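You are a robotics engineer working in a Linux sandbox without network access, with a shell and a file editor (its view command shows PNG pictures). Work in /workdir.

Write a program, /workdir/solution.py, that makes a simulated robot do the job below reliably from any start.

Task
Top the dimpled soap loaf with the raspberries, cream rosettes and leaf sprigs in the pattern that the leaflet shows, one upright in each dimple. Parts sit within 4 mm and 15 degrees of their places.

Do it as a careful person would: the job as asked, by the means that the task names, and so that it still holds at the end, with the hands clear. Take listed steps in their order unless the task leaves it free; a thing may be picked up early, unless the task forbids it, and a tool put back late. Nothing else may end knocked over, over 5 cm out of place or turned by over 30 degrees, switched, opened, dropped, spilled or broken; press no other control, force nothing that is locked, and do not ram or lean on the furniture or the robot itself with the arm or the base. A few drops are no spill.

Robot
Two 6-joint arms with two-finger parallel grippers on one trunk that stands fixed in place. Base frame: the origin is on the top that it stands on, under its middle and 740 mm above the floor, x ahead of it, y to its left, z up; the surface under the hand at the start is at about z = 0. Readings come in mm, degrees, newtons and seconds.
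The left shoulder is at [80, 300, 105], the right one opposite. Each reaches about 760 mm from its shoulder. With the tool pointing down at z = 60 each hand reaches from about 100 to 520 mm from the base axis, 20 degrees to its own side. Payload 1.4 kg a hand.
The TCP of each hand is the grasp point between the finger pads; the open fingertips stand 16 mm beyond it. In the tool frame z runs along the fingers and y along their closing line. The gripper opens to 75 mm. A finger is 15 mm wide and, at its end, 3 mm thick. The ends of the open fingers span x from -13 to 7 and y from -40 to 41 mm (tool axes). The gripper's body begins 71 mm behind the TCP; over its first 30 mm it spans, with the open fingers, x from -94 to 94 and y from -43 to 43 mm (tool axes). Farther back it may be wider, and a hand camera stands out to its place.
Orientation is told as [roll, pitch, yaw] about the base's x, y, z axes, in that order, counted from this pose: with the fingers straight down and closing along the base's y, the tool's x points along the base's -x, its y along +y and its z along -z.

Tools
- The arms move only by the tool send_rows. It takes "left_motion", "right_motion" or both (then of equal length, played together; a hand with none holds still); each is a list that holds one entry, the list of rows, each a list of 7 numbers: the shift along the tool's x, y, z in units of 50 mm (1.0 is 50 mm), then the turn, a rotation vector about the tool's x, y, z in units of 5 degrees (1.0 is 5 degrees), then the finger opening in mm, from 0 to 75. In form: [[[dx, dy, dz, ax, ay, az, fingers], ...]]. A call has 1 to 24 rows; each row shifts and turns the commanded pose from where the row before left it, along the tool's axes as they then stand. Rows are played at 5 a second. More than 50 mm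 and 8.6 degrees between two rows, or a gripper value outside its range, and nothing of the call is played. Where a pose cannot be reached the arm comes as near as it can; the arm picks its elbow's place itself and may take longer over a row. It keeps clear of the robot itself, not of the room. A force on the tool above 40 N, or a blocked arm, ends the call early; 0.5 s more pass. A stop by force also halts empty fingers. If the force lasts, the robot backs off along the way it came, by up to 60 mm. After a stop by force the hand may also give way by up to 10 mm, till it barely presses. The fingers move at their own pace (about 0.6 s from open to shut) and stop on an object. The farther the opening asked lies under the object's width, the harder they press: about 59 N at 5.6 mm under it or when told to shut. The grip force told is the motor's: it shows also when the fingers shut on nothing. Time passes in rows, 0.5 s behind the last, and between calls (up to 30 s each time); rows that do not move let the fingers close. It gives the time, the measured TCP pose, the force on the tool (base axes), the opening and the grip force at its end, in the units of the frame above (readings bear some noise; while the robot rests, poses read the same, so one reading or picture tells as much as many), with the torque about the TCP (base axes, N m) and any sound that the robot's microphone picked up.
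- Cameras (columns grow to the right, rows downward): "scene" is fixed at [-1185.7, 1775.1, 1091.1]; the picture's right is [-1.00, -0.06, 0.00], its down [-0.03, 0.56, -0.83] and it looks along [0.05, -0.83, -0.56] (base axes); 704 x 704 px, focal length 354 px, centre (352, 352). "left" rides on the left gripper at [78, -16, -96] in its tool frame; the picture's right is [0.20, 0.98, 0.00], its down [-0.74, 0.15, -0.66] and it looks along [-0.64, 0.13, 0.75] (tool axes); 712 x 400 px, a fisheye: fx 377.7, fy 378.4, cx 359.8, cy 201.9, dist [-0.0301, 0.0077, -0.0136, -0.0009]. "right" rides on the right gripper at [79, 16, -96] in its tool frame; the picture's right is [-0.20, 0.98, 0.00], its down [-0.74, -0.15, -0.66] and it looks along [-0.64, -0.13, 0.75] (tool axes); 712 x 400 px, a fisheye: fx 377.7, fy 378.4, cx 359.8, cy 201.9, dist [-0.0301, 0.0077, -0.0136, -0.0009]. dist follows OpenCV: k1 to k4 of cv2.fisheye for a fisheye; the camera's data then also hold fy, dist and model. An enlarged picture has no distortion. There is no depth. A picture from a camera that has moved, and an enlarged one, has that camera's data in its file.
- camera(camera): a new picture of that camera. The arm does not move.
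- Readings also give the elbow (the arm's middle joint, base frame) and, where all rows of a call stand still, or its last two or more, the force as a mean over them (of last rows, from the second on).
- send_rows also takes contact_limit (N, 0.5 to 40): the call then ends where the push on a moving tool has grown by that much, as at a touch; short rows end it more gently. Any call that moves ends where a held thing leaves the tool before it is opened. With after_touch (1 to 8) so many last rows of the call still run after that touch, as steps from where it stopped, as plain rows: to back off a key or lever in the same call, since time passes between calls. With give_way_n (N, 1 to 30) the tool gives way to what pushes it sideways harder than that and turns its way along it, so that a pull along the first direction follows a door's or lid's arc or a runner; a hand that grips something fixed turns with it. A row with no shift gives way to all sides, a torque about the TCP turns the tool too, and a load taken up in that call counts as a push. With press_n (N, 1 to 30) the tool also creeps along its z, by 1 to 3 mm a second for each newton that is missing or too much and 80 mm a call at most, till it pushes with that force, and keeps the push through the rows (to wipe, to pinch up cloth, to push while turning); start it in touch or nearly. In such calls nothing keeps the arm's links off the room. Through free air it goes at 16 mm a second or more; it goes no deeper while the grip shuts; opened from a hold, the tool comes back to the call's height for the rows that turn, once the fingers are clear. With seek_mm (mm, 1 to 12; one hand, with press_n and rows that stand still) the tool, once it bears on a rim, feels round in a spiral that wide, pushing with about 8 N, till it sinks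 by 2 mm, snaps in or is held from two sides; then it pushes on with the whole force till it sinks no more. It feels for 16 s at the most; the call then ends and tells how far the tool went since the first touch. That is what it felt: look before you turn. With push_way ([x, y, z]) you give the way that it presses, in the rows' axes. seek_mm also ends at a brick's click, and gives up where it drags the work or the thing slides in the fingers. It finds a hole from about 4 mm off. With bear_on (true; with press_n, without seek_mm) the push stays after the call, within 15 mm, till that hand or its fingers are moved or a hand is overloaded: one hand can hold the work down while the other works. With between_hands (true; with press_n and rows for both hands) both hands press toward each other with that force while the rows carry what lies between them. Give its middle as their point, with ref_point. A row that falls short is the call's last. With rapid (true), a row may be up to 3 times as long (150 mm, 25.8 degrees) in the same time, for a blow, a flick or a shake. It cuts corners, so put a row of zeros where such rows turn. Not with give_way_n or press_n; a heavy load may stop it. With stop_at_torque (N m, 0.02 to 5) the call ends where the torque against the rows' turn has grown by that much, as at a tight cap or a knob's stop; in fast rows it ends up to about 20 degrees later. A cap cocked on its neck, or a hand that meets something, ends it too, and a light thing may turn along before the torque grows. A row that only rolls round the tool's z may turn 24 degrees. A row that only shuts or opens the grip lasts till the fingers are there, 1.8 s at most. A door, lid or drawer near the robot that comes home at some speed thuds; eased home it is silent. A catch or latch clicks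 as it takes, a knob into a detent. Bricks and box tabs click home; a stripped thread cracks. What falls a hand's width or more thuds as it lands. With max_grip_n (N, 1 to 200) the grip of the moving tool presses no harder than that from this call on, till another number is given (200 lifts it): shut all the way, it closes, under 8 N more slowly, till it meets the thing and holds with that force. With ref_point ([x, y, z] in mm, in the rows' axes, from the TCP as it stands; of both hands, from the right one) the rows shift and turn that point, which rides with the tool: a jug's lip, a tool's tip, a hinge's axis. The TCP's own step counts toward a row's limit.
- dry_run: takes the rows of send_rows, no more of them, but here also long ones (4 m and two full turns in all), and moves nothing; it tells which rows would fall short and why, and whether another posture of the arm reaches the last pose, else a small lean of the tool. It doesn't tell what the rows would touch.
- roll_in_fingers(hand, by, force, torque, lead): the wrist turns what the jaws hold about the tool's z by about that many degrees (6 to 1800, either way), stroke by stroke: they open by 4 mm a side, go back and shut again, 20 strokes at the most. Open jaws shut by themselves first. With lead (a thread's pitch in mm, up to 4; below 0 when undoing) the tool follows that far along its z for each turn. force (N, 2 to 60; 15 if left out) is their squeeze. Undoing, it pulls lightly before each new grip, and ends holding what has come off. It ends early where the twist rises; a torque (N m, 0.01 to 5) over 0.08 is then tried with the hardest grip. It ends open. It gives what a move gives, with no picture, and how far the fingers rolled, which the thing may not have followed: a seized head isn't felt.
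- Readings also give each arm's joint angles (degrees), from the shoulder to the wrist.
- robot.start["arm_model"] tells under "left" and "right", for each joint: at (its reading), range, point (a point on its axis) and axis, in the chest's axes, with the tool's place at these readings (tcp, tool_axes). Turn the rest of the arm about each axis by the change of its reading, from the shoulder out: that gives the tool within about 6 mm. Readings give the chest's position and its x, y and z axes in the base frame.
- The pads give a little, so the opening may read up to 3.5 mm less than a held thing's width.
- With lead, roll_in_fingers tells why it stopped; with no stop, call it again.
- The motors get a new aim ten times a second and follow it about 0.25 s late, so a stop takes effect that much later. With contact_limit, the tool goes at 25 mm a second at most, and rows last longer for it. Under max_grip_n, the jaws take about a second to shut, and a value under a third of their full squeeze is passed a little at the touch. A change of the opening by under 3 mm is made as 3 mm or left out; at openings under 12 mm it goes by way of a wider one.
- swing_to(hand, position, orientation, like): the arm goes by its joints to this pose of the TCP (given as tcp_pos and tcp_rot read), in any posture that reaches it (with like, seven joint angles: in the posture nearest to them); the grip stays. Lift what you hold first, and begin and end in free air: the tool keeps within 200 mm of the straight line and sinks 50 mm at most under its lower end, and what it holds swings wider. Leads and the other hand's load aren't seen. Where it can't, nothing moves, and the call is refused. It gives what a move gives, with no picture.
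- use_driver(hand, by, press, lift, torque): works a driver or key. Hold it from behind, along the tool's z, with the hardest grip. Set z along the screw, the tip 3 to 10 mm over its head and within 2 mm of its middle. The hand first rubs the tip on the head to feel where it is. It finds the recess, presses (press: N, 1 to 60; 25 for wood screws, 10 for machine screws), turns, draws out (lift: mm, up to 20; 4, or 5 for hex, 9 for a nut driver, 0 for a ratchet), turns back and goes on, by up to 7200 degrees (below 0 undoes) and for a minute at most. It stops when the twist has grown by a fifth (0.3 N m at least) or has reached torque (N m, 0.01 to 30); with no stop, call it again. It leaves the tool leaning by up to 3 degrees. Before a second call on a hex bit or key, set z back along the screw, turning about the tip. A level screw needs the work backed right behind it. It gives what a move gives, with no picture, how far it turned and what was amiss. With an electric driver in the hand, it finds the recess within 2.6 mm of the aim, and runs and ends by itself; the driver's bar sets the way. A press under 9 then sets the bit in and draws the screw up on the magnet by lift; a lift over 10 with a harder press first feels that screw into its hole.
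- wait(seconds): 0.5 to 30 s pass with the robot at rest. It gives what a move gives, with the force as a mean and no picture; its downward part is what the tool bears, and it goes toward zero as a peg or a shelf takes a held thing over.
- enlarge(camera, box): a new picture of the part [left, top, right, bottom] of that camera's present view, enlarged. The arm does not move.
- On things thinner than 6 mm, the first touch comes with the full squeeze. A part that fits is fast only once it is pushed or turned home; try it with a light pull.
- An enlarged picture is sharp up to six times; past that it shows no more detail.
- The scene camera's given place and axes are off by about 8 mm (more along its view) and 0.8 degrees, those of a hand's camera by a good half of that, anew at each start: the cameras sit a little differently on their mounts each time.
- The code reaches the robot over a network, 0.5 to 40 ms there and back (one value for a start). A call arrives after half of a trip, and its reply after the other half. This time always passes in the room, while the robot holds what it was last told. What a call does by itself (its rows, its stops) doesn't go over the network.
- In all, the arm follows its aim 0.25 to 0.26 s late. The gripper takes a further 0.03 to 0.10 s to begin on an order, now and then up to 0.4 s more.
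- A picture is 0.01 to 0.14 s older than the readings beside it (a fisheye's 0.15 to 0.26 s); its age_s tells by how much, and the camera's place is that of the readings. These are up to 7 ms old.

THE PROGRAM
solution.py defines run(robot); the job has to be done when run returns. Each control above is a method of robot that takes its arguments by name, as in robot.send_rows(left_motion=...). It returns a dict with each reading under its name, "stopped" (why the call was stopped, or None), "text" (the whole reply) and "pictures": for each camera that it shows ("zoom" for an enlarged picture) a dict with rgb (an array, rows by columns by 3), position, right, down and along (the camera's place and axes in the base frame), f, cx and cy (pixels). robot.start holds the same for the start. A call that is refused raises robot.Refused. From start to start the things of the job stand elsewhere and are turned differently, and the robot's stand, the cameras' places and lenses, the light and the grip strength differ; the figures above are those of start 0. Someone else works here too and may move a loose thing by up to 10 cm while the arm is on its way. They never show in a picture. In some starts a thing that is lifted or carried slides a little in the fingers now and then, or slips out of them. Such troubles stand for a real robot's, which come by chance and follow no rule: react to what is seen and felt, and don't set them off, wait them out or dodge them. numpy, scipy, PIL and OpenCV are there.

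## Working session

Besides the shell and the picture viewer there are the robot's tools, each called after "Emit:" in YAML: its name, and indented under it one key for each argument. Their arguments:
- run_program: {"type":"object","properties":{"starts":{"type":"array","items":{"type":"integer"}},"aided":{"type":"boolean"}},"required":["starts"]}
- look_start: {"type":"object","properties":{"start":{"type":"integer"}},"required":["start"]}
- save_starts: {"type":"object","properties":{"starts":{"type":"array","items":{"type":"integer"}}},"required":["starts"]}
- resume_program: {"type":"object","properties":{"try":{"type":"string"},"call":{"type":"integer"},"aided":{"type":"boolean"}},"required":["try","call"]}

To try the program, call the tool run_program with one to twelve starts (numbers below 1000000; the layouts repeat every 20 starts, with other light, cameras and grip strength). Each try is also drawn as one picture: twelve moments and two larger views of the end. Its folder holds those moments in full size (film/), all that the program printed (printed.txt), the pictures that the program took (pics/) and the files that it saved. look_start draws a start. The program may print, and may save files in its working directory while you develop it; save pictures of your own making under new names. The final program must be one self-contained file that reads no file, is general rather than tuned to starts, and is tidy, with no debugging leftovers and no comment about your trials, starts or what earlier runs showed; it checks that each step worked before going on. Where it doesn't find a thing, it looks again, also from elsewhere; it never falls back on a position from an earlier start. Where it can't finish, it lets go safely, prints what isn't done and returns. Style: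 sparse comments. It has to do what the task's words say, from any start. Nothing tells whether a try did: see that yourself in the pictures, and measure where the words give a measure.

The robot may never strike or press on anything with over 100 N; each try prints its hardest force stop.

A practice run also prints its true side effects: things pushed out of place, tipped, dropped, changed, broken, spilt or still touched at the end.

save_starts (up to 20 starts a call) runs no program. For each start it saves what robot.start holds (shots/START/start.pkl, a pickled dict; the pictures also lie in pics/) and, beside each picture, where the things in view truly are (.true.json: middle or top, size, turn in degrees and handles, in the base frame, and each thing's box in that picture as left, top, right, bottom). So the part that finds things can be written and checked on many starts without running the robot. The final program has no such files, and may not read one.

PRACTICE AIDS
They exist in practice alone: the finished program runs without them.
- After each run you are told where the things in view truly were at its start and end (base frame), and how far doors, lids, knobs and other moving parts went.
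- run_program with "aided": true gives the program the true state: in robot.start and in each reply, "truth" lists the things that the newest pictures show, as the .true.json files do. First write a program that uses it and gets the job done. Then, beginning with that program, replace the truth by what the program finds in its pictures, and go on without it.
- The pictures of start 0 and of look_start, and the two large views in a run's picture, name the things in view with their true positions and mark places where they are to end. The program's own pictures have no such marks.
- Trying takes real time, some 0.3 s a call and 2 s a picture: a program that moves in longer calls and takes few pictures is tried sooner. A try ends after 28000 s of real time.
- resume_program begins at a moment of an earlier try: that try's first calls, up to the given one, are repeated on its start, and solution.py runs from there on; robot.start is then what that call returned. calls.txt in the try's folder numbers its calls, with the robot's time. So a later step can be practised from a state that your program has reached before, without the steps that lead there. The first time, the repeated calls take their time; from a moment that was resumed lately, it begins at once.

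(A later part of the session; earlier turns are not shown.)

```bash
cd /workdir/dev; cat p1_geom.py p2_camera.py p3_track.py
```

```text
"""Tops the soap loaf with raspberries, rosettes and leaf sprigs as the leaflet shows.

Lengths are in mm. A hand's pose is that of its tool axes at the middle of the fingertips.
"""
from collections import Counter, namedtuple
from contextlib import suppress
from functools import partial
from itertools import product

import cv2
import numpy as np
from scipy import ndimage
from scipy.optimize import least_squares
from scipy.spatial.transform import Rotation

DEG = np.pi / 180
UP = np.array([0.0, 0.0, 1.0])
DOWN = np.diag([-1.0, 1.0, -1.0, 1.0])


# ---------------------------------------------------------------- geometry

def pose(R=np.eye(3), p=(0, 0, 0)):
    T = np.eye(4)
    T[:3, :3], T[:3, 3] = R, p
    return T


def shift(x, y, z):
    return pose(p=(x, y, z))


def turn(axis, angle):
    """Rotations about x, y or z (0, 1, 2), one for each angle."""
    T = np.zeros(np.shape(angle) + (4, 4)) + np.eye(4)
    i, j = (axis + 1) % 3, (axis + 2) % 3
    T[..., i, i] = T[..., j, j] = np.cos(angle)
    T[..., j, i] = np.sin(angle)
    T[..., i, j] = -np.sin(angle)
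    return T


def twist(x):
    return pose(cv2.Rodrigues(np.array(x[3:], float))[0], x[:3])


def untwist(T):
    return np.concatenate([T[..., :3, 3], Rotation.from_matrix(T[..., :3, :3]).as_rotvec()], -1)


inv = np.linalg.inv


def apply(T, X):
    return np.asarray(X, float) @ T[:3, :3].T + T[:3, 3]


def norm(v):
    return np.linalg.norm(v, axis=-1)


def unit(v):
    return v / (norm(v)[..., None] + 1e-12)


def flat(xy_yaw):
    T = turn(2, np.asarray(xy_yaw)[..., 2])
    T[..., :2, 3] = np.asarray(xy_yaw)[..., :2]
    return T


def stand_of(T):
    return np.r_[T[:2, 3], np.arctan2(T[1, 0], T[0, 0])]


def grasp_pose(p, yaw, tilt):
    """Fingertips at p, heading yaw, the fingers pointing forward of straight down by tilt."""
    T = turn(2, yaw) @ turn(1, -np.asarray(tilt)) @ DOWN
    T[..., :3, 3] = p
    return T


def raised(T, dz):
    return shift(0, 0, dz) @ T


def circle(n):
    a = np.arange(n) * 2 * np.pi / n
    return np.c_[np.cos(a), np.sin(a), np.zeros(n)]


def grid(xs, ys, zs):
    return np.stack(np.meshgrid(xs, ys, zs, indexing="ij"), -1).reshape(-1, 3).astype(float)


TIP = shift(0, 0, 16)


class Chain:
    """Closed-form kinematics: base yaw, three pitch joints, wrist swing, tool roll."""

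    def __init__(self, start, side):
        model = start["arm_model"][side]
        joints = [0, 1, 3, 4, 5, 6]
        chest = pose(np.transpose(start["chest axes"]), start["chest position"])
        P = apply(chest, np.array(model["point"])[joints])
        tool = chest @ pose(np.transpose(model["tool_axes"]), model["tcp"])
        self.base = np.r_[P[0, :2], 0]
        self.shoulder = np.array([norm(P[1, :2] - P[0, :2]), 0, P[1, 2]])
        self.upper, self.fore = norm(P[2] - P[1]), norm(P[3] - P[2])
        self.link = ((P[4] - P[3]) @ tool[:3, 2]) * UP
        self.tool = apply(inv(tool @ TIP), P[3] + self.link[2] * tool[:3, 2]) * (-1, 0, -1)
        here = self.ik(tool @ TIP)
        self.limits = here[:, None] + (np.array(model["range"]) - np.array(model["at"])[:, None])[joints] * DEG
        self.limits[[0, 4, 5]] = np.outer((140, 88, 118), (-DEG, DEG))

    def frames(self, q):
        """The frame after each joint, and last the fingertips."""
        q = np.asarray(q)
        steps = [(self.base, 2), (self.shoulder, 1), (self.upper * UP, 1), (self.fore * UP, 1),
                 (self.link, 0), (0 * UP, 2)]
        T, out = np.eye(4), []
        for j, (offset, axis) in enumerate(steps):
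            T = T @ pose(p=offset) @ turn(axis, q[..., j])
            out.append(T)
        return np.stack(out + [T @ pose(p=self.tool)], -3)

    def fk(self, q):
        return self.frames(q)[..., 6, :, :]

    def ik(self, T):
        """Joint angles; the elbow is straight where the pose is too far."""
        w = T[..., :3, 3] - T[..., :3, :3] @ self.tool - self.base
        yaw = np.arctan2(w[..., 1], w[..., 0])
        M = turn(2, -yaw) @ T
        pitch = np.arctan2(M[..., 0, 2], M[..., 2, 2]) % (2 * np.pi)
        link = turn(1, pitch)[..., :3, :3] @ self.link
        x = norm(w[..., :2]) - link[..., 0] - self.shoulder[0]
        z = w[..., 2] - link[..., 2] - self.shoulder[2]
        c = (x * x + z * z - self.upper ** 2 - self.fore ** 2) / (2 * self.upper * self.fore)
        elbow = np.arccos(np.clip(c, -1, 1))
        lean = np.arctan2(x, z) - np.arctan2(self.fore * np.sin(elbow), self.upper + self.fore * np.cos(elbow))
        return np.stack([yaw, lean, elbow, pitch - lean - elbow, -np.arcsin(np.clip(M[..., 1, 2], -1, 1)),
                         np.arctan2(M[..., 1, 0], M[..., 1, 1])], -1)

    def gravity(self, q):
        """Rough torque of the links' weight on each joint (N m)."""
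        F = self.frames(q)
        P = F[:, :3, 3]
        centres = np.r_[(P[1:4] + P[2:5]) / 2, [P[5], (P[5] + P[6]) / 2]]
        torque = np.zeros(6)
        for j, axis in zip(range(1, 5), (1, 1, 1, 0)):
            arms = np.cross(F[j, :3, axis], centres[j - 1:] - P[j])[:, 2]
            torque[j] = -9.81e-3 * arms @ np.array([1.5, 1.0, 0.45, 0.4, 0.7])[j - 1:]
        return torque

    def slack(self, q):
        """The least distance from a joint's stop or a singular posture, in degrees."""
        low = self.limits[:, 0] + np.array([0, 30, 28, 0, 10, 0]) * DEG
        high = self.limits[:, 1] - np.array([0, 10, 25, 0, 10, 0]) * DEG
        return np.minimum(q - low, high - q).min(-1) / DEG


# ---------------------------------------------------------------- cameras

# Cross sections of a finger: z, then x from, x to and y of its inner face and of its outer face.
FINGER = np.array([[0, -5.7, 5.9, 0, -3, 6.35, 2.76],
                   [-26.7, -28, 6.6, 0.5, -7, 6.2, 7.55],
                   [-68, -66.3, 7.8, 3.6, -14, 6.7, 24.4],
                   [-91, -84, 8, 0, -40, 8, 30]])


def finger_corners(opening, heights=FINGER[:, 0]):
    """Both fingers' corners, indexed by finger, height, corner."""
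    S = np.transpose([np.interp(-np.asarray(heights), -FINGER[:, 0], column) for column in FINGER.T])
    V = S[:, [[1, 3, 0], [2, 3, 0], [5, 6, 0], [4, 6, 0]]] + (0, opening / 2, 0)
    return np.stack([V, V * (1, -1, 1)])


class Camera:
    """A hand's fisheye: its lens, its place on the hand and its colour cast."""

    def __init__(self, data, hand_pose):
        self.focal = np.array([data["f"], data["fy"]])
        self.centre = np.array([data["cx"], data["cy"]]) - 0.5
        self.lens = np.r_[data["dist"][::-1], 1]
        self.shape = data["rgb"].shape[:2]
        axes = Rotation.from_matrix(np.c_[data["right"], data["down"], data["along"]])
        self.mount = inv(hand_pose) @ pose(axes.as_matrix(), data["position"])
        self.cast = np.zeros(3, np.float32)

    def project(self, X):
        r = norm(X[..., :2]) + 1e-9
        angle = np.arctan2(r, X[..., 2])
        reach = np.where(angle < 1.25, angle * np.polyval(self.lens, angle ** 2), angle)
        return self.centre + self.focal * X[..., :2] * (reach / r)[..., None]

    def rays(self, uv):
        xy = (np.asarray(uv, float) - self.centre) / self.focal
        angle = r = norm(xy)[..., None] + 1e-9
        for _ in range(8):
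            angle = np.minimum(r / np.polyval(self.lens, angle ** 2), 1.25)
        return np.concatenate([xy / r * np.sin(angle), np.cos(angle)], -1)

    def paint(self, mask, X):
        """Fills the outline of the convex body with corners X (camera axes)."""
        if len(X) < 9:
            X = np.concatenate([X * (1 - t) + X[:, None] * t for t in (0.12, 0.25, 0.37, 0.5)]).reshape(-1, 3)
        X = X[unit(X)[:, 2] > 0.2]
        if len(X):
            cv2.fillConvexPoly(mask, cv2.convexHull(np.round(self.project(X)).astype(np.int32)), 1)

    def blind(self, opening):
        """The pixels that show only the hand itself or lie at the picture's border."""
        mask = cv2.circle(np.ones(self.shape, np.uint8), tuple(self.centre.astype(int)), 396, 0, -1)
        bodies = [V[k:k + 2].reshape(-1, 3) for V in finger_corners(opening) for k in range(3)]
        for V in bodies + [grid((-45, 12), (-50, 50), (-76, -96))]:
            self.paint(mask, apply(inv(self.mount), V))
        mask[[0, -1]] = mask[:, [0, -1]] = 1
        return mask


def sample(image, uv):
    flat_uv = np.float32(uv).reshape(-1, uv.shape[-2], 2)
    values = cv2.remap(image, flat_uv, None, cv2.INTER_LINEAR, borderMode=cv2.BORDER_CONSTANT)
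    return values.reshape(uv.shape[:-1] + image.shape[2:])


# Weights on a picture's tones: log red, green and blue, and roughness.
RED, YELLOW, PINK = np.float32([[1, -1, 0, 0], [0, 1, -1, 0], [1, -1.35, 0.35, 0]])
GREEN, LIGHT, ROUGH = np.float32([[0, 1, 0, 0], [1 / 3, 1 / 3, 1 / 3, 0], [0, 0, 0, 1]])


def roughness(light):
    """From 0 on smooth ground to 1 on things that are full of edges."""
    edges = np.clip(np.hypot(*np.gradient(cv2.GaussianBlur(light, (0, 0), 0.7))) / 0.04 - 0.4, 0, 1)
    wide, wider = (cv2.getStructuringElement(cv2.MORPH_ELLIPSE, (n, n)) for n in (13, 17))
    return cv2.erode(cv2.dilate(edges, wide), wider)


class Picture:
    def __init__(self, camera, rgb, opening, hand_pose):
        self.camera, self.opening = camera, opening
        colour = np.log(cv2.GaussianBlur(np.float32(rgb), (0, 0), 0.7) + 6) - camera.cast
        self.tone = np.dstack([colour, roughness(colour.mean(2))])
        self.blind = camera.blind(opening)
        self.put(hand_pose)

    def put(self, hand_pose):
        self.hand, self.eye = hand_pose, hand_pose @ self.camera.mount
        self.view = inv(self.eye)

    def project(self, X):
        return self.camera.project(apply(self.view, X))

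    def hit(self, uv, z):
        """Where the pixels' rays meet the height z."""
        rays = self.camera.rays(uv) @ self.eye[:3, :3].T
        return self.eye[:3, 3] + rays * (self.eye[2, 3] - z) / np.maximum(-rays[..., 2:], 1e-3)

    def free(self, bodies=()):
        """Each pixel's distance from what the hand and these convex bodies hide."""
        mask = self.blind.copy()
        for X in bodies:
            self.camera.paint(mask, apply(self.view, X))
        return cv2.distanceTransform(1 - mask, cv2.DIST_L2, 3)


# ---------------------------------------------------------------- fitting outlines to pictures

Outline = namedtuple("Outline", "points along inward mix blur group")


class Fit(namedtuple("Fit", "T information group found closeness")):
    def share(self, which=Ellipsis, least=25):
        """How much of the visible outline was met, counting it as no fewer than so many points."""
        return self.found[which].sum() / max(least, len(self.found[which]))

    def score(self):
        return self.closeness.sum() / max(25, len(self.closeness))


def find_edges(picture, free, T, outline, window):
    """Looks across each visible outline point for the step of its colour mix."""
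    uv = picture.project(apply(T, outline.points))
    along = unit(picture.project(apply(T, outline.points + outline.along)) - uv)
    normal = along[:, ::-1] * (1, -1)
    scale = ((picture.project(apply(T, outline.points + outline.inward)) - uv) * normal).sum(1)
    normal, scale = normal * np.sign(scale)[:, None], np.abs(scale)
    seen = np.flatnonzero((sample(free, uv) > 4) & (scale > 0.35) & (scale < 30))
    if len(seen) == 0:
        return seen, uv[seen], normal[seen], scale[seen], scale[seen]
    uv, along, normal = uv[seen], along[seen], normal[seen]
    reach = np.clip(window * scale[seen], 1.5, 45)[:, None]
    step = 0.5 * max(1, window / 3)
    offsets = step * np.arange(-int(reach.max() / step) - 8, int(reach.max() / step) + 9)
    lines = uv[:, None] + offsets[:, None] * normal[:, None]
    tones = sum(sample(picture.tone, lines + k * along[:, None]) for k in (-1.5, 0, 1.5)) / 3
    slope = ndimage.gaussian_filter1d((tones @ outline.mix[seen, :, None])[..., 0], 2, order=1) * 5
    peak = (slope >= np.roll(slope, 1, 1)) & (slope >= np.roll(slope, -1, 1))
    merit = slope * np.exp(-0.5 * (offsets / reach) ** 2) * (peak & (np.abs(offsets) <= reach) & (sample(free, lines) > 3))
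    rows, best = np.arange(len(seen)), np.clip(merit.argmax(1), 1, len(offsets) - 2)
    a, b, c = (slope[rows, best + k] for k in (-1, 0, 1))
    at = offsets[best] + step * np.clip(0.5 * (a - c) / (a - 2 * b + c - 1e-9), -1, 1)
    at -= outline.blur[seen]
    weight = np.clip(b, 0, 1) * (merit[rows, best] > 0.15)
    return seen, uv + at[:, None] * normal, normal, weight, reach[:, 0]


def fit_outline(views, start, pivot, spread, windows):
    """Moves a model from its starting pose till its outline lies on the edges in the pictures.

    views: (picture, free, outline_for(pose, window)); spread: the expected error about the pivot's axes.
    """
    x, prior = np.zeros(6), np.diag(1 / np.square(spread))
    rest = inv(pivot) @ start

    def misses(x):
        T = pivot @ twist(x) @ rest
        return np.concatenate([((p.project(apply(T, X)) - uv) * n).sum(1) for p, X, uv, n in edges])

    for window in windows:
        T, edges, extras = pivot @ twist(x) @ rest, [], []
        for picture, free, outline_for in views:
            outline = outline_for(T, window)
            seen, uv, normal, weight, reach = find_edges(picture, free, T, outline, window)
            edges.append((picture, outline.points[seen], uv, normal))
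            extras.append((weight, np.maximum(reach / 3, 0.8), outline.group[seen]))
        weight, tolerance, group = map(np.concatenate, zip(*extras))
        for _ in range(3):
            r = misses(x)
            J = np.transpose([(misses(x + d) - r) / 1e-4 for d in np.eye(6) * 1e-4])
            WJ = J.T * weight / (1 + (r / tolerance) ** 2) ** 2 / tolerance ** 2 / 2
            x = x - np.linalg.solve(WJ @ J + prior, WJ @ r + prior @ x)
    r = np.abs(misses(x)) / tolerance
    return Fit(pivot @ twist(x) @ rest, WJ @ J, group, (r < 1.8) & (weight > 0.25), weight / (1 + r * r))


def silhouette(V, eye, spacing):
    """Points, tangents and inward ways along the outline of the convex body with corners V."""
    ahead = unit(V.mean(0) - eye)
    across = unit(np.cross(ahead, (0.3, 0.9, 0.1)))
    xy = (V - eye) @ np.c_[across, np.cross(ahead, across)] / ((V - eye) @ ahead)[:, None]
    ring = V[cv2.convexHull(np.float32(xy * 100), returnPoints=False)[:, 0]]
    ring = np.r_[ring, ring[:1]]
    run = np.r_[0, np.cumsum(norm(np.diff(ring, axis=0)))]
    at = np.arange(spacing / 2, run[-1], spacing)
    points = np.transpose([np.interp(at, run, column) for column in ring.T])
    along = unit(np.diff(ring, axis=0))[np.searchsorted(run, at) - 1]
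    return points, along, unit(np.cross(points - eye, along))


def finger_outline(picture, T, window):
    pieces, eye = [], (inv(T) @ picture.eye)[:3, 3]
    for V in finger_corners(picture.opening):
        for k, spacing in enumerate((1.2, 4)):
            points, along, inward = silhouette(V[k:k + 2].reshape(-1, 3), eye, spacing)
            keep = (np.abs(along[:, 2]) > 0.1) | (points[:, 2] > -1)
            pieces.append((points[keep], along[keep], inward[keep]))
    points, along, inward = map(np.concatenate, zip(*pieces))
    return Outline(points, along, inward, np.tile(-3 * LIGHT, (len(points), 1)), np.full(len(points), 0.7), np.zeros(len(points), int))


def fit_fingers(pictures):
    """Where the fingers truly stand in the frame that the camera's given place refers to."""
    views = []
    for picture in pictures:
        picture.put(np.eye(4))
        free = np.pad(np.full(np.subtract(picture.camera.shape, 12), 9, np.float32), 6)
        views.append((picture, free, partial(finger_outline, picture)))
    spread = np.r_[5, 4, 7, [0.2 * DEG] * 3]
    return fit_outline(views, np.eye(4), pictures[0].eye, spread, (11, 8, 6, 4, 2.5, 1.5, 1, 0.7))


# ---------------------------------------------------------------- the loaf and the trays

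SOAP_Z, RIM_Z, DIMPLE_DEPTH = 77.0, 81.7, 4.0
DIMPLE_EDGE = circle(24) * 13.1 - 1.4 * UP
INNER, OUTER = np.array([157.2, 45.1]), np.array([166.0, 54.4])
DIMPLES = np.array([(42 * (i - (n - 1) / 2), y, SOAP_Z) for y, n in ((27, 6), (0, 7), (-27, 6)) for i in range(n)])
STARS = grid((-145, 145), (-33, 33), [SOAP_Z])
TRAY_Z, TRAY_RIM_Z = 4.0, 10.0
ENDS, SIDES, HOLLOWS = 0, 1, 2


def rectangle(half, eye, heights, mix, blurs, sense=1):
    """Outline points round a rectangle; heights and blurs are those of its far and its near edges."""
    for axis, sign in product((0, 1), (-1, 1)):
        near, way, along = int(sign * eye[axis] > half[axis]), sign * np.eye(3)[axis], np.eye(3)[1 - axis]
        for t in np.linspace(7 - half[1 - axis], half[1 - axis] - 7, int(half[1 - axis] / 2.6)):
            yield way * half[axis] + t * along + heights[near] * UP, along, -sense * way, mix, blurs[near], axis


def guess_rectangles(picture, free, likeness, half, z):
    """Likely stands of a rectangle at height z whose pixels have a likeness of 1, amid others of -1."""
    cell = 4
    xs, ys = np.arange(-100, 760, cell), np.arange(-600, 600, cell)
    uv = picture.project(grid(xs, ys, [z])).reshape(len(xs), len(ys), 2)
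    plan = np.float32(np.clip(sample(likeness, uv), -1, 1) * (sample(free, uv) > 3))
    offsets = np.arange(-50, 51) * cell
    best, best_yaw = np.full(plan.shape, -1.0), np.zeros(plan.shape)
    for yaw in np.arange(0, 180, 3) * DEG:
        out = (np.abs(apply(turn(2, -yaw), grid(offsets, offsets, [0]))[:, :2]) - half).max(1)
        kernel = np.float32(out < -3) - 0.7 * ((out > 3) & (out < 24))
        score = cv2.filter2D(plan, -1, kernel.reshape(101, 101) / np.sum(out < -3), borderType=cv2.BORDER_CONSTANT)
        best_yaw[score > best] = yaw
        best = np.maximum(best, score)
    peaks = np.argwhere((best == ndimage.maximum_filter(best, 31)) & (best > 0.35))
    return [flat((xs[i], ys[j], best_yaw[i, j])) for i, j in sorted(peaks, key=lambda p: -best[tuple(p)])[:3]]


class Landmark:
    """A thing of known outline that stands on the table; T is its pose, once it has been found."""

    T, stand, lost = None, None, True

    def fit(self, picture, free, guess, doubt):
        """The outline fitted near a guess that may be off by doubt, or None if the thing isn't there."""
        windows = [window for window in (14, 10, 8, 6, 4, 3, 2.5, 2) if window <= 2 * doubt]
        spread = np.repeat((doubt, min(0.004 * doubt, 0.06)), 3)
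        fit = fit_outline([(picture, free, partial(self.outline, picture))], guess, picture.hand, spread, windows)
        level = fit.T[2, 2] > np.cos(10 * DEG) and abs(fit.T[2, 3]) < 45
        return fit if level and self.matches(fit, doubt < 10) else None

    def body(self):
        return apply(self.T, grid(*np.outer(self.half + 1, (-1, 1)), (0, self.top)))

    def under(self, X):
        return self.T is not None and np.all(np.abs(apply(inv(self.T), X)[:2]) < self.half)

    def nearest_turn(self, guess):
        """Of the poses that look like the guess, the one that is turned least from the last known."""
        if self.T is None:
            return guess
        step = np.pi / 2 if self.half[0] == self.half[1] else np.pi
        return guess @ turn(2, step * np.round((stand_of(self.T) - stand_of(guess))[2] / step))


class Loaf(Landmark):
    half, top = OUTER, RIM_Z

    def outline(self, picture, T, window):
        eye = (inv(T) @ picture.eye)[:3, 3]
        pieces = [*rectangle(INNER, eye, (SOAP_Z, RIM_Z), 3 * (YELLOW - PINK), (0.85, 0.85), -1),
                  *rectangle(OUTER, eye, (RIM_Z, 0), 3 * YELLOW, (0.55, 1.0))]
        if window < 7:
            mix = 12 * PINK if window > 2.5 else 6 * (PINK - GREEN)
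            for (i, centre), (edge, way) in product(enumerate(DIMPLES), zip(DIMPLE_EDGE, circle(24))):
                pieces.append((centre + edge, way[[1, 0, 2]] * (1, -1, 1), -way, mix, 0.55, HOLLOWS + i))
        return Outline(*map(np.array, zip(*pieces)))

    def matches(self, fit, known):
        hollows = fit.group >= HOLLOWS
        if known:
            least = 0.45 if fit.share(hollows, 100) > 0.75 else 0.6
            return fit.share(~hollows, 50) > least and (hollows.sum() < 40 or fit.share(hollows) > 0.45)
        framed = fit.share(fit.group == ENDS, 22) > 0.55 and fit.share(fit.group == SIDES) > 0.65
        return framed and (fit.share(hollows, 60) > 0.55 or fit.share(~hollows, 200) > 0.85)

    def guesses(self, picture, free):
        pink = picture.tone @ PINK
        return guess_rectangles(picture, free, np.minimum(pink - 0.15, 0.75 - pink) * 15, INNER, SOAP_Z)


class Tray(Landmark):
    top = TRAY_RIM_Z

    def __init__(self, half, colour):
        self.half, self.colour = np.array(half, float), np.float32(colour)

    def outline(self, picture, T, window):
        pieces = rectangle(self.half, (inv(T) @ picture.eye)[:3, 3], (TRAY_RIM_Z - 0.15, 4.3), -5 * YELLOW, (0.25, 0.25))
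        return Outline(*map(np.array, zip(*pieces)))

    def matches(self, fit, known):
        least = (12, 45) if known else (45, 100)
        return min(fit.share(fit.group == ENDS, least[0]), fit.share(fit.group == SIDES, least[0]), fit.share(least=least[1])) > 0.7

    def guesses(self, picture, free):
        unlike = norm(picture.tone @ np.c_[RED, YELLOW] - self.colour)
        return guess_rectangles(picture, free, (0.1 - unlike) * 25, self.half, TRAY_RIM_Z)
```

```bash
cd /workdir/dev; cat p4_calib.py p5_parts.py
```

```text
# ---------------------------------------------------------------- where the hands truly are

# Rows: joint offsets, sag per N m, backlash, and what is left at the fingertips.
USUAL_ERRORS = np.array([[0, 0, 0, 0, 0, 0], [0, 0.08, 0.15, 0.5, 0.5, 0], [-0.15, 0, 0, 0, -0.1, -0.07], [0] * 6]) * DEG
ERROR_SPREAD = np.array([[1, 1, 1, 2, 1.5, 3.5], [0.01, 0.05, 0.1, 0.3, 0.5, 0.01], [0.08, 0.05, 0.05, 0.05, 0.08, 0.08],
                         [0.3 / DEG] * 3 + [0.5] * 3]) * DEG
SLOP = np.r_[[0.4] * 3, [0.2 * DEG] * 3]

Sighting = namedtuple("Sighting", "hand q torque play stand seen_from weight")


class Calibration:
    """The arms' errors and the landmarks' stands (x, y, yaw) that best explain all sightings."""

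    def __init__(self, hands):
        self.hands, self.landmarks = hands, set()
        self.sightings, self.stands, self.misfit = [], np.zeros((0, 3)), 0

    def solve(self, sightings, stands):
        hands = self.hands
        split = len(hands) * USUAL_ERRORS.size
        groups = [[np.array(column) for column in zip(*(s[1:] for s in sightings if s.hand is hand))] for hand in hands]

        def unpack(x):
            return USUAL_ERRORS + x[:split].reshape(-1, 4, 6) * ERROR_SPREAD, x[split:].reshape(-1, 3)

        def misses(x):
            errors, stands = unpack(x)
            out = [x[:split]]
            for hand, e, group in zip(hands, errors, groups):
                if group:
                    q, torque, play, stand, seen_from, weight = group
                    T = hand.chain.fk(q + e[0] + e[1] * torque + e[2] * play) @ twist(e[3])
                    out.append((weight @ untwist(inv(flat(stands[stand]) @ seen_from) @ T)[..., None]).ravel())
            return np.concatenate(out)

        x = np.r_[np.ravel([(hand.errors - USUAL_ERRORS) / ERROR_SPREAD for hand in hands]), np.ravel(stands)]
        for _ in range(2):
            r = misses(x)
            J = np.transpose([(misses(x + d) - r) / 1e-5 for d in np.eye(len(x)) * 1e-5])
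            x = x - np.linalg.solve(J.T @ J + 1e-6 * np.eye(len(x)), J.T @ r)
        return *unpack(x), np.sum(misses(x) ** 2)

    def add(self, hand, picture, landmark, T, information, new=False):
        """Takes in a sighting at the landmark's last stand or at a new one, unless it doesn't agree.

        The hand's pose and the picture's are then set by this sighting.
        """
        stands = np.r_[self.stands, [stand_of(T)]] if new else self.stands
        stand = len(self.stands) if new else landmark.stand
        scatter = 4 * inv(information + np.diag(np.repeat((30.0, 0.1), 3) ** -2)) + np.diag(SLOP ** 2)
        sighting = Sighting(hand, hand.q, hand.chain.gravity(hand.q), hand.play, stand,
                            inv(T) @ picture.hand, np.linalg.cholesky(inv(scatter)).T)
        errors, stands, misfit = self.solve(self.sightings + [sighting], stands)
        if misfit > self.misfit + 90:
            return False
        self.sightings.append(sighting)
        self.stands, self.misfit, landmark.stand, landmark.lost = stands, misfit, stand, False
        self.landmarks.add(landmark)
        for known in self.landmarks:
            known.T = flat(stands[known.stand])
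        for h, e in zip(self.hands, errors):
            h.errors, h.tip = e, twist(e[3])
        gap = untwist(inv(hand.pose) @ landmark.T @ sighting.seen_from)
        doubt = np.diag(np.repeat((2.0, 0.01), 3) ** -2)
        hand.tip = hand.tip @ twist(np.linalg.solve(information + doubt, information @ gap))
        hand.sightings += 1
        picture.put(hand.pose)
        return True


def white_balance(picture):
    """The camera's colour cast, told from the table."""
    red, yellow = picture.tone @ RED, picture.tone @ YELLOW
    table = (np.abs(red - 0.13) < 0.15) & (np.abs(yellow - 0.3) < 0.18) & (picture.tone[..., 1] > 4.3) & (picture.blind == 0)
    if table.sum() < 5000:
        return 0
    return np.float32([np.median(red[table]) - 0.12, 0, 0.26 - np.median(yellow[table])])


# ---------------------------------------------------------------- the toppings

RASPBERRY, ROSETTE, LEAF = range(3)
NAMES = "raspberry", "cream rosette", "leaf sprig"
# Radius against height, and how far a part's outline strays from that at its foot and at its top.
PROFILES = (np.array([[8.8, 0], [9.8, 1.2], [10.4, 7], [9.4, 12], [6.2, 16.2], [2.5, 18.8]]),
            np.array([[6.6, 0], [9.8, 1.7], [10.1, 4.6], [7, 17.5], [2, 20]]),
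            np.array([[8.5, 0], [9.6, 2.1], [9.8, 14], [8.8, 22], [7.2, 24.3]]))
RAGGEDNESS = (0.9, 0.7), (0.9, 1.4), (0.55, 1.9)
SHAPES = [np.concatenate([circle(20) * r + z * UP for r, z in profile]) for profile in PROFILES]
HEIGHTS = 20, 21.5, 26


WR, CL = 0.25, 0.2


def likeness(tone):
    """How far tones lie within the range of each kind's."""
    red, yellow, rough = tone @ RED, tone @ YELLOW, 0.2 * (tone @ ROUGH - 0.5)
    green = yellow - 0.6 * red - 0.275
    return np.array([np.min([rough, red - 0.6, 1.3 - red, 0.3 - yellow], 0),
                     np.min([rough, red + 0.1, 0.2 - red, yellow - red / 2 - 0.08, -green], 0),
                     np.min([rough, red + 0.22, 0.2 - red, green], 0)])


def core_tone(picture, free, T):
    """The colour in the middle of a part, if that is in sight."""
    uv = picture.project(apply(T, np.concatenate([5.5 * circle(9) + z * UP for z in (5, 9, 13)])))
    seen = sample(free, uv) > 1
    return np.median(sample(picture.tone, uv)[seen], 0) if seen.sum() > 8 else None


def could_be(kind, tone):
    return tone is not None and likeness(tone)[kind] > -0.06


def attitudes(X, floor, n):
    """The poses of a part with its middle over X: standing, then lying in n directions."""
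    lying = shift(*X[:2], floor + 9.2) @ turn(2, np.arange(n) * 2 * np.pi / n) @ turn(1, 101 * DEG) @ shift(0, 0, -10)
    return [shift(*X[:2], floor), *lying]


def upright(T):
    return T[2, 2] > 0.9


def part_outline(picture, kind, tone, T, window):
    basis = np.array([RED, YELLOW, 0.25 * LIGHT, WR * ROUGH])
    points, along, inward = silhouette(SHAPES[kind], (inv(T) @ picture.eye)[:3, 3], 1.2)
    behind = sample(picture.tone, picture.project(apply(T, points - (window + 1) * inward)))
    contrast = (tone - behind) @ basis.T
    contrast[:, 3] = np.maximum(contrast[:, 3], 0) * (norm(contrast[:, :2]) < CL)
    mix = 2 * contrast / np.maximum(norm(contrast), 0.2)[:, None] ** 2 @ basis
    stray = np.interp(-inward[:, 2:], (-0.3, 0.3), RAGGEDNESS[kind]) ** (2.5 / window)
    return Outline(points, along, inward * stray, mix, np.zeros(len(points)), np.zeros(len(points), int))


def fit_part(views, kind, guess, play=(4, 4, 0.01), sway=1e-4, windows=(5, 4, 3, 2.5, 2.5)):
    """A part's outline fitted near a guess in these (picture, free) views, or None if none shows its colour there.

    play and sway: how far the guess may be off along each axis, and in tilt.
    """
    spread = np.r_[play, sway, sway, 1e-4 if upright(guess) else 0.15]
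    tones = [core_tone(*view, guess) for view in views]
    views = [(picture, free, partial(part_outline, picture, kind, tone))
             for (picture, free), tone in zip(views, tones) if could_be(kind, tone)]
    if views:
        return fit_outline(views, guess, shift(*apply(guess, 9 * UP)), spread, windows)
    return None


def best_fit(views, kind, guesses, play, penalties):
    """The closest of the fits from these guesses, or None."""
    fits = [fit_part(views, kind, guess, play) for guess in guesses]
    return fits[np.argmax(np.array([-1 if fit is None else fit.score() for fit in fits]) - penalties)]


def spot_parts(picture, free, floor):
    """The kind and the middle of each patch that has a part's tones and size."""
    cell = 1.5
    xs, ys = (np.arange(c - 420, c + 420, cell) for c in picture.eye[:2, 3])
    X = grid(xs, ys, [floor + 10]).reshape(len(xs), len(ys), 3)
    uv = picture.project(X)
    seen = (sample(free, uv) > 1) & (unit(picture.eye[:3, 3] - X)[..., 2] > 0.5)
    plans = np.float32(np.clip(likeness(sample(picture.tone, uv)) / 0.06 + 0.5, 0, 1) * seen)
    r = norm(grid(np.arange(-14, 15), np.arange(-14, 15), [0])).reshape(29, 29) * cell
    disc, ring = r < 9, (r > 14) & (r < 20)
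    scores = np.array([cv2.filter2D(plan, -1, disc / disc.sum() - ring / ring.sum()) for plan in plans])
    peaks = (scores == ndimage.maximum_filter(scores, (5, 13, 13))) & (scores > 0.6)
    return [(int(kind), X[i, j]) for kind, i, j in np.argwhere(peaks)]


# ---------------------------------------------------------------- the leaflet

CARD_SCALE, CARD_SLOPE = 1.19, 63 * DEG
CARD_FIELD = turn(0, CARD_SLOPE) @ shift(0, 175, 0)
CARD = np.array([(x, y, z) for x in (-210, 210) for y, z in ((0, 0), (135, 265), (193, 0))], float)


def symbol(tone, field):
    if tone @ RED > 0.6:
        return RASPBERRY
    if tone @ RED < -0.25:
        return LEAF
    if abs(tone @ PINK) < 0.12 and (tone - field)[1] > 0.05:
        return ROSETTE
    return None


def read_leaflet(picture):
    """The card's stand and the kind shown for each dimple; if it is only partly seen, a point on it."""
    free = picture.free()
    pink = cv2.morphologyEx(np.uint8((picture.tone @ PINK > 0.13) & (picture.tone @ YELLOW < 0.3) & (free > 1)), cv2.MORPH_OPEN, np.ones((3, 3)))
    green = (picture.tone @ RED < -0.4) & (picture.tone @ YELLOW > 0.2)
    glimpse = None
    for contour in cv2.findContours(pink, cv2.RETR_EXTERNAL, cv2.CHAIN_APPROX_NONE)[0]:
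        inside = cv2.fillConvexPoly(np.zeros_like(pink), cv2.convexHull(contour), 1) > 0
        if inside.sum() < 1500 or green[inside].mean() < 0.015:
            continue
        rays = picture.camera.rays(contour[:, 0])
        facing = pose(Rotation.align_vectors([rays.mean(0)], [UP])[0].as_matrix())
        rays = apply(inv(facing), rays)
        glimpse = apply(picture.eye @ facing, UP * min(500, 378 * np.sqrt(30000 / inside.sum())))
        hull = cv2.convexHull(np.float32(rays[:, :2] / rays[:, 2:] * 1000))
        corners = cv2.approxPolyDP(hull, 0.02 * cv2.arcLength(hull, True), True)[:, 0] / 1000
        if len(corners) != 4:
            continue
        field = np.array([(-1, 1, 0), (1, 1, 0), (1, -1, 0), (-1, -1, 0)]) * np.r_[INNER, 0] * CARD_SCALE
        for k in range(4):
            ordered = np.roll(np.float64(corners), k, 0)
            _, rotation, place = cv2.solvePnP(field, ordered, np.eye(3), None, flags=cv2.SOLVEPNP_SQPNP)
            T = picture.eye @ facing @ twist(np.r_[place.ravel(), rotation.ravel()])
            if abs(np.arcsin(T[2, 1]) - CARD_SLOPE) > 15 * DEG or abs(T[2, 3] - CARD_FIELD[2, 3]) > 40:
                continue
            spots = picture.project(apply(T, (DIMPLES[:, None] * (1, 1, 0) + 3.5 * circle(8)) * CARD_SCALE))
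            tones = np.median(sample(picture.tone, spots), 1)
            pattern = [symbol(tone, np.median(picture.tone[inside], 0)) for tone in tones]
            if None not in pattern and sample(free, spots).min() > 0:
                def misses(x):
                    X = apply(inv(picture.eye @ facing) @ flat(x) @ CARD_FIELD, field)
                    return (X[:, :2] / X[:, 2:] - ordered).ravel()

                stand = flat(least_squares(misses, stand_of(T @ inv(CARD_FIELD))).x)
                return stand, pattern, T[:3, 3]
    return None, None, glimpse
```

```bash
cd /workdir/dev; cat p6_hand.py
```

```text
# ---------------------------------------------------------------- moving a hand

FRICTION = np.array([0.15, 0.25, 0.25, 0.2, 0.22, 0.15]) * DEG
GRIP_N = 4


class Mishap(Exception):
    """A step did not go as planned; the job looks again and goes on."""


def eased(length):
    """Fractions of a way that is so many full rows long, with a soft start and a softer end."""
    n = 2
    while True:
        k = np.arange(n)
        speed = np.minimum(np.minimum((k + 1) / 2.5, ((n - k) / 4) ** 1.7), 1)
        if speed.sum() >= length:
            return np.cumsum(speed) / speed.sum()
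        n += 1


class Hand:
    def __init__(self, robot, side, pair):
        self.robot, self.side, self.pair = robot, side, pair
        self.sign = 1 if side == "left" else -1
        self.chain = Chain(robot.start, side)
        self.errors, self.tip, self.sightings = USUAL_ERRORS, np.eye(4), 0
        self.play, self.bias = np.zeros(6), np.zeros(6)
        self.read(robot.start)
        self.command, self.opening = self.q, min(self.width, 75)
        self.camera = Camera(robot.start["pictures"][side], self.chain.fk(self.q))
        self.home = self.chain.ik(grasp_pose(self.chain.base + (150, 100 * self.sign, 145), 25 * DEG * self.sign, 14 * DEG))
        self.ready, self.held = False, None

    def read(self, reply):
        R = Rotation.from_euler("xyz", reply[self.side + "_tcp_rot"], degrees=True).as_matrix()
        self.q = self.chain.ik(pose(R, reply[self.side + "_tcp_pos"]) @ DOWN @ TIP)
        self.width = reply[self.side + "_grip_width"]

    def offset(self, q, play=0):
        """True joint angles less their readings."""
        return self.errors[0] + self.errors[1] * self.chain.gravity(q) + self.errors[2] * play

    @property
    def angles(self):
        return self.q + self.offset(self.q, self.play)

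    @property
    def pose(self):
        return self.chain.fk(self.angles) @ self.tip

    def angles_for(self, T):
        return self.chain.ik(T @ inv(self.tip))

    def slack(self, angles):
        return self.chain.slack(angles - self.offset(self.q))

    def send(self, path, **options):
        """Plays commanded joint angles, a row for each."""
        poses = self.chain.fk(np.r_[[self.command], path]) @ inv(TIP)
        steps = untwist(inv(poses[:-1]) @ poses[1:]) / np.repeat([50, 5 * DEG], 3)
        rows = np.c_[steps, np.full(len(steps), self.opening)].tolist()
        for i in range(0, len(rows), 24):
            before = self.q
            try:
                reply = self.robot.send_rows(**{self.side + "_motion": [rows[i:i + 24]]}, **options)
            except self.robot.Refused as refusal:
                raise Mishap(f"a move of the {self.side} hand was refused: {refusal}")
            for hand in self.pair:
                hand.read(reply)
            self.play = np.clip(self.play + (self.q - before) / (0.15 * DEG), -1, 1)
            self.command = path[min(i + 24, len(rows)) - 1]
            if reply["stopped"]:
                for hand in self.pair:
                    hand.command = hand.q
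                raise Mishap(f"the {self.side} hand was stopped: {reply['stopped']}")

    def move(self, *goals, pace=40, learn=0.3):
        """Goes to true joint angles by the joints, or to a true pose in a straight line.

        The command leads each joint by its friction and by what it has lately fallen short.
        """
        path, command, angles, play, sure = [], self.command, self.angles, self.play, np.zeros(6)
        for goal in goals:
            there = self.angles_for(goal) if goal.ndim == 2 else goal
            if self.slack(there) < -4:
                raise Mishap(f"a pose is out of the {self.side} arm's reach")
            step, angles = there - angles, there
            way = np.sign(step) * (np.abs(step) > 0.06 * DEG)
            play = np.where(way, way, play)
            sure = np.where(np.abs(step) > 0.6 * DEG, way, sure)
            target = there - self.offset(there - self.offset(there), play)
            start, command = command, target + FRICTION * way - self.bias
            fine = np.linspace(start, command, 41)
            if goal.ndim == 2:
                poses = self.chain.fk(fine)
                poses[:, :3, 3] = np.linspace(poses[0, :3, 3], poses[-1, :3, 3], 41)
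                fine = self.chain.ik(poses)
            poses = self.chain.fk(fine) @ inv(TIP)
            steps = untwist(inv(poses[:-1]) @ poses[1:])
            size = np.maximum.reduce([norm(steps[:, :3]), norm(steps[:, 3:]) * 310, np.abs(np.diff(fine, axis=0)).max(1) * 280])
            run = np.r_[0, np.cumsum(size + 1e-9)]
            path += list(np.transpose([np.interp(eased(run[-1] / pace) * run[-1], run, column) for column in fine.T]))
        self.send(np.array(path))
        self.play = np.where(sure, sure, self.play)
        lack = target - self.q
        if norm(self.chain.fk(target)[:3, 3] - self.chain.fk(self.q)[:3, 3]) > 14 or np.abs(lack).max() > 4 * DEG:
            raise Mishap(f"the {self.side} arm fell short")
        self.bias -= learn * np.clip(lack, -0.5 * DEG, 0.5 * DEG)

    def reach(self, T, across, height=1.5, tries=4):
        """Goes straight to a pose, and again till it is within these distances of it."""
        for _ in range(tries):
            self.move(T, pace=15, learn=0.4)
            miss = (self.pose - T)[:3, 3]
            if norm(miss[:2]) < across and abs(miss[2]) < height:
                return

    def grip(self, opening):
        self.opening = float(opening)
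        self.send(np.tile(self.command, (5, 1)), max_grip_n=GRIP_N)

    def look(self):
        rgb = self.robot.camera(camera=self.side)["pictures"][self.side]["rgb"]
        return Picture(self.camera, rgb, self.width, self.pose)

    def balls(self, angles):
        """Spheres round the hand and the arm: centres and radii. The hand's come first."""
        F = self.chain.frames(angles)
        hand = np.array([(x, y, -99, r) for x, r in ((-74, 33), (-42, 28), (-10, 28)) for y in (-24, 24)]
                        + [(86, -16 * self.sign, -119, 26), (40, -8 * self.sign, -130, 16), (-44, 0, -135, 42)])
        P, T = F[..., :3, 3], F[..., 6, :, :] @ self.tip
        centres = [hand[:, :3] @ np.swapaxes(T[..., :3, :3], -1, -2) + T[..., None, :3, 3],
                   P[..., 4:5, :] + 45 * F[..., 3:4, :3, 0], P[..., 4:5, :]]
        centres += [P[..., j:j + 1, :] + np.linspace(0, 0.8, 5)[:, None] * (P[..., j - 1:j, :] - P[..., j:j + 1, :]) for j in (3, 2)]
        return np.concatenate(centres + [P[..., 1:2, :]], -2), np.r_[hand[:, 3], 46, 42, [44] * 10, 55]


# ---------------------------------------------------------------- what stands on the table

class Part:
    """A topping at pose T. A suspect one may lie on its side or be gone; examining it tells."""

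    def __init__(self, kind, T, suspect=False):
        self.kind, self.T, self.suspect, self.examined = kind, T, suspect, False

    @property
    def middle(self):
        return apply(self.T, 10 * UP)

    @property
    def on_loaf(self):
        return self.T[2, 3] > 60

    def body(self):
        return apply(self.T, (SHAPES[self.kind] - 9 * UP) * 1.12 + 9 * UP)


def box_gap(X, half, top):
    out = np.concatenate([np.abs(X[..., :2]) - half, X[..., 2:] - top], -1)
    return norm(np.maximum(out, 0)) + np.minimum(out.max(-1), 0)


class Scene:
    def __init__(self, hands):
        self.hands = hands
        self.loaf, self.card = Loaf(), Landmark()
        self.trays = [Tray((85, 85), (0.01, 0.03)), Tray((85, 105), (-0.16, -0.08))]
        self.pattern, self.topped, self.loose = None, set(), []

    def seat(self, dimple):
        return self.loaf.T @ shift(*DIMPLES[dimple] - DIMPLE_DEPTH * UP)

    def parts(self):
        return self.loose + [Part(self.pattern[i], self.seat(i)) for i in self.topped]

    def floor(self, X):
        """The height on which a part stands that has its middle over X."""
        if self.loaf.under(X):
            off = norm((apply(inv(self.loaf.T), X) - DIMPLES)[:, :2]).min()
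            return np.interp(off, (2, 7), (SOAP_Z - DIMPLE_DEPTH, SOAP_Z))
        return TRAY_Z if any(tray.under(X) for tray in self.trays) else 0.0

    def fixed_gap(self, X, sink=0):
        """Distance from the robot's feet and mast, the trays' rims, the mould, the leaflet and the wall.

        The table and the soap count as lower by sink.
        """
        gaps = [X[..., 2] - TRAY_Z + sink, norm(X[..., :2]) - 50]
        gaps += [box_gap(X - hand.chain.base, half, top) for hand in self.hands for half, top in (((42, 105), 25), ((45, 45), 80))]
        for tray in (tray for tray in self.trays if not tray.lost):
            L = apply(inv(tray.T), X)
            gaps.append(np.maximum(box_gap(L, tray.half, TRAY_RIM_Z - 2), (tray.half - 3 - np.abs(L[..., :2])).min(-1)))
        if self.loaf.lost:
            gaps.append(X[..., 2] - 110)
        else:
            L = apply(inv(self.loaf.T), X)
            cavity = (INNER - np.abs(L[..., :2])).min(-1)
            gaps += [box_gap(L, OUTER, SOAP_Z - sink), np.maximum(box_gap(L, OUTER, RIM_Z), cavity)]
            gaps.append(np.maximum(norm(np.abs(L[..., :2]) - STARS[3, :2]) - 10, L[..., 2] - 88))
        if self.card.lost:
            gaps += [365 - X[..., 0], np.maximum(535 - np.abs(X[..., :2]) @ (0.72, 0.69), 250 - X[..., 2])]
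        else:
            C = apply(inv(self.card.T), X)
            face = C[..., 2] * np.cos(CARD_SLOPE) - C[..., 1] * np.sin(CARD_SLOPE)
            gaps.append(np.maximum(box_gap(C - (0, 95, 0), (215, 100), 265), face) - 10)
            gaps += [200 - C[..., 1], np.maximum(130 - C[..., 1], 285 - C[..., 2])]
        return np.minimum.reduce(gaps)

    def part_gap(self, X, skip=None):
        gap = np.full(X.shape[:-1], 99.0)
        low, high = X.reshape(-1, 3).min(0) - 40, X.reshape(-1, 3).max(0) + 40
        for part in self.parts():
            if np.all((low < part.middle) & (part.middle < high)) and (skip is None or norm(part.middle - skip) > 12):
                d = X - part.middle
                size = 10.5 if upright(part.T) else 14
                gap = np.minimum(gap, np.maximum(norm(d[..., :2]) - size, d[..., 2] + 10 - HEIGHTS[part.kind]))
        return gap

    def gap(self, hand, angles, opening=None, skip=None, fine=False):
        """The least room round the arm in each posture.

        A fine check is for work close to a surface, with the other arm at home.
        """
        centres, radii = hand.balls(angles)
        heights = -np.r_[np.arange(0, 33, 4), 45, 68, 91] if fine else FINGER[:, 0]
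        points = finger_corners(hand.opening if opening is None else opening, heights).reshape(-1, 3)
        if hand.held is not None and not fine:
            points = np.r_[points, apply(hand.held.T, SHAPES[hand.held.kind][::5])]
        T = hand.chain.fk(angles) @ hand.tip
        X = np.concatenate([points @ np.swapaxes(T[..., :3, :3], -1, -2) + T[..., None, :3, 3], centres[..., :-4, :]], -2)
        r = np.r_[np.zeros(len(points)), radii[:-4]]
        gaps = [(np.minimum(self.fixed_gap(X, 8 * fine), self.part_gap(X, skip)) - r).min(-1)]
        other, = (h for h in self.hands if h is not hand)
        posture = other.home if fine else other.angles
        mine = np.concatenate([centres, T[..., None, :3, 3] - 30 * T[..., None, :3, 2]], -2), np.r_[radii, 45]
        theirs = np.r_[other.balls(posture)[0], apply(other.chain.fk(posture), [-30 * UP])], mine[1] + 15
        own = (centres[..., :9, :], radii[:9]), (centres[..., -5:, :], radii[-5:] - 10)
        for (A, a), (B, b) in own, (mine, theirs):
            gaps.append((norm(A[..., None, :] - B[..., None, :, :]) - a[:, None] - b).min((-1, -2)))
        return np.minimum.reduce(gaps)

    def robot_bodies(self, hand):
        """Convex bodies round the robot and round what the hand holds, but not round that hand."""
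        out = [grid((-45, 45), (-45, 45), (0, 60))] + [h.chain.base + grid((-42, 42), (-105, 105), (0, 25)) for h in self.hands]
        cube = grid((-0.8, 0.8), (-0.8, 0.8), (-0.8, 0.8))
        for h in self.hands:
            centres, radii = h.balls(h.angles)
            out += [c + r * cube for c, r in list(zip(centres, radii))[-6 if h is hand else 0:]]
        if hand.held is not None:
            out.append(Part(hand.held.kind, hand.pose @ hand.held.T).body())
        return out

    def tall_bodies(self):
        """Convex bodies round the leaflet, the loaf and the parts on it."""
        out = [] if self.card.lost else [apply(self.card.T, CARD)]
        return out if self.loaf.lost else out + [self.loaf.body()] + [part.body() for part in self.parts() if part.on_loaf]
```

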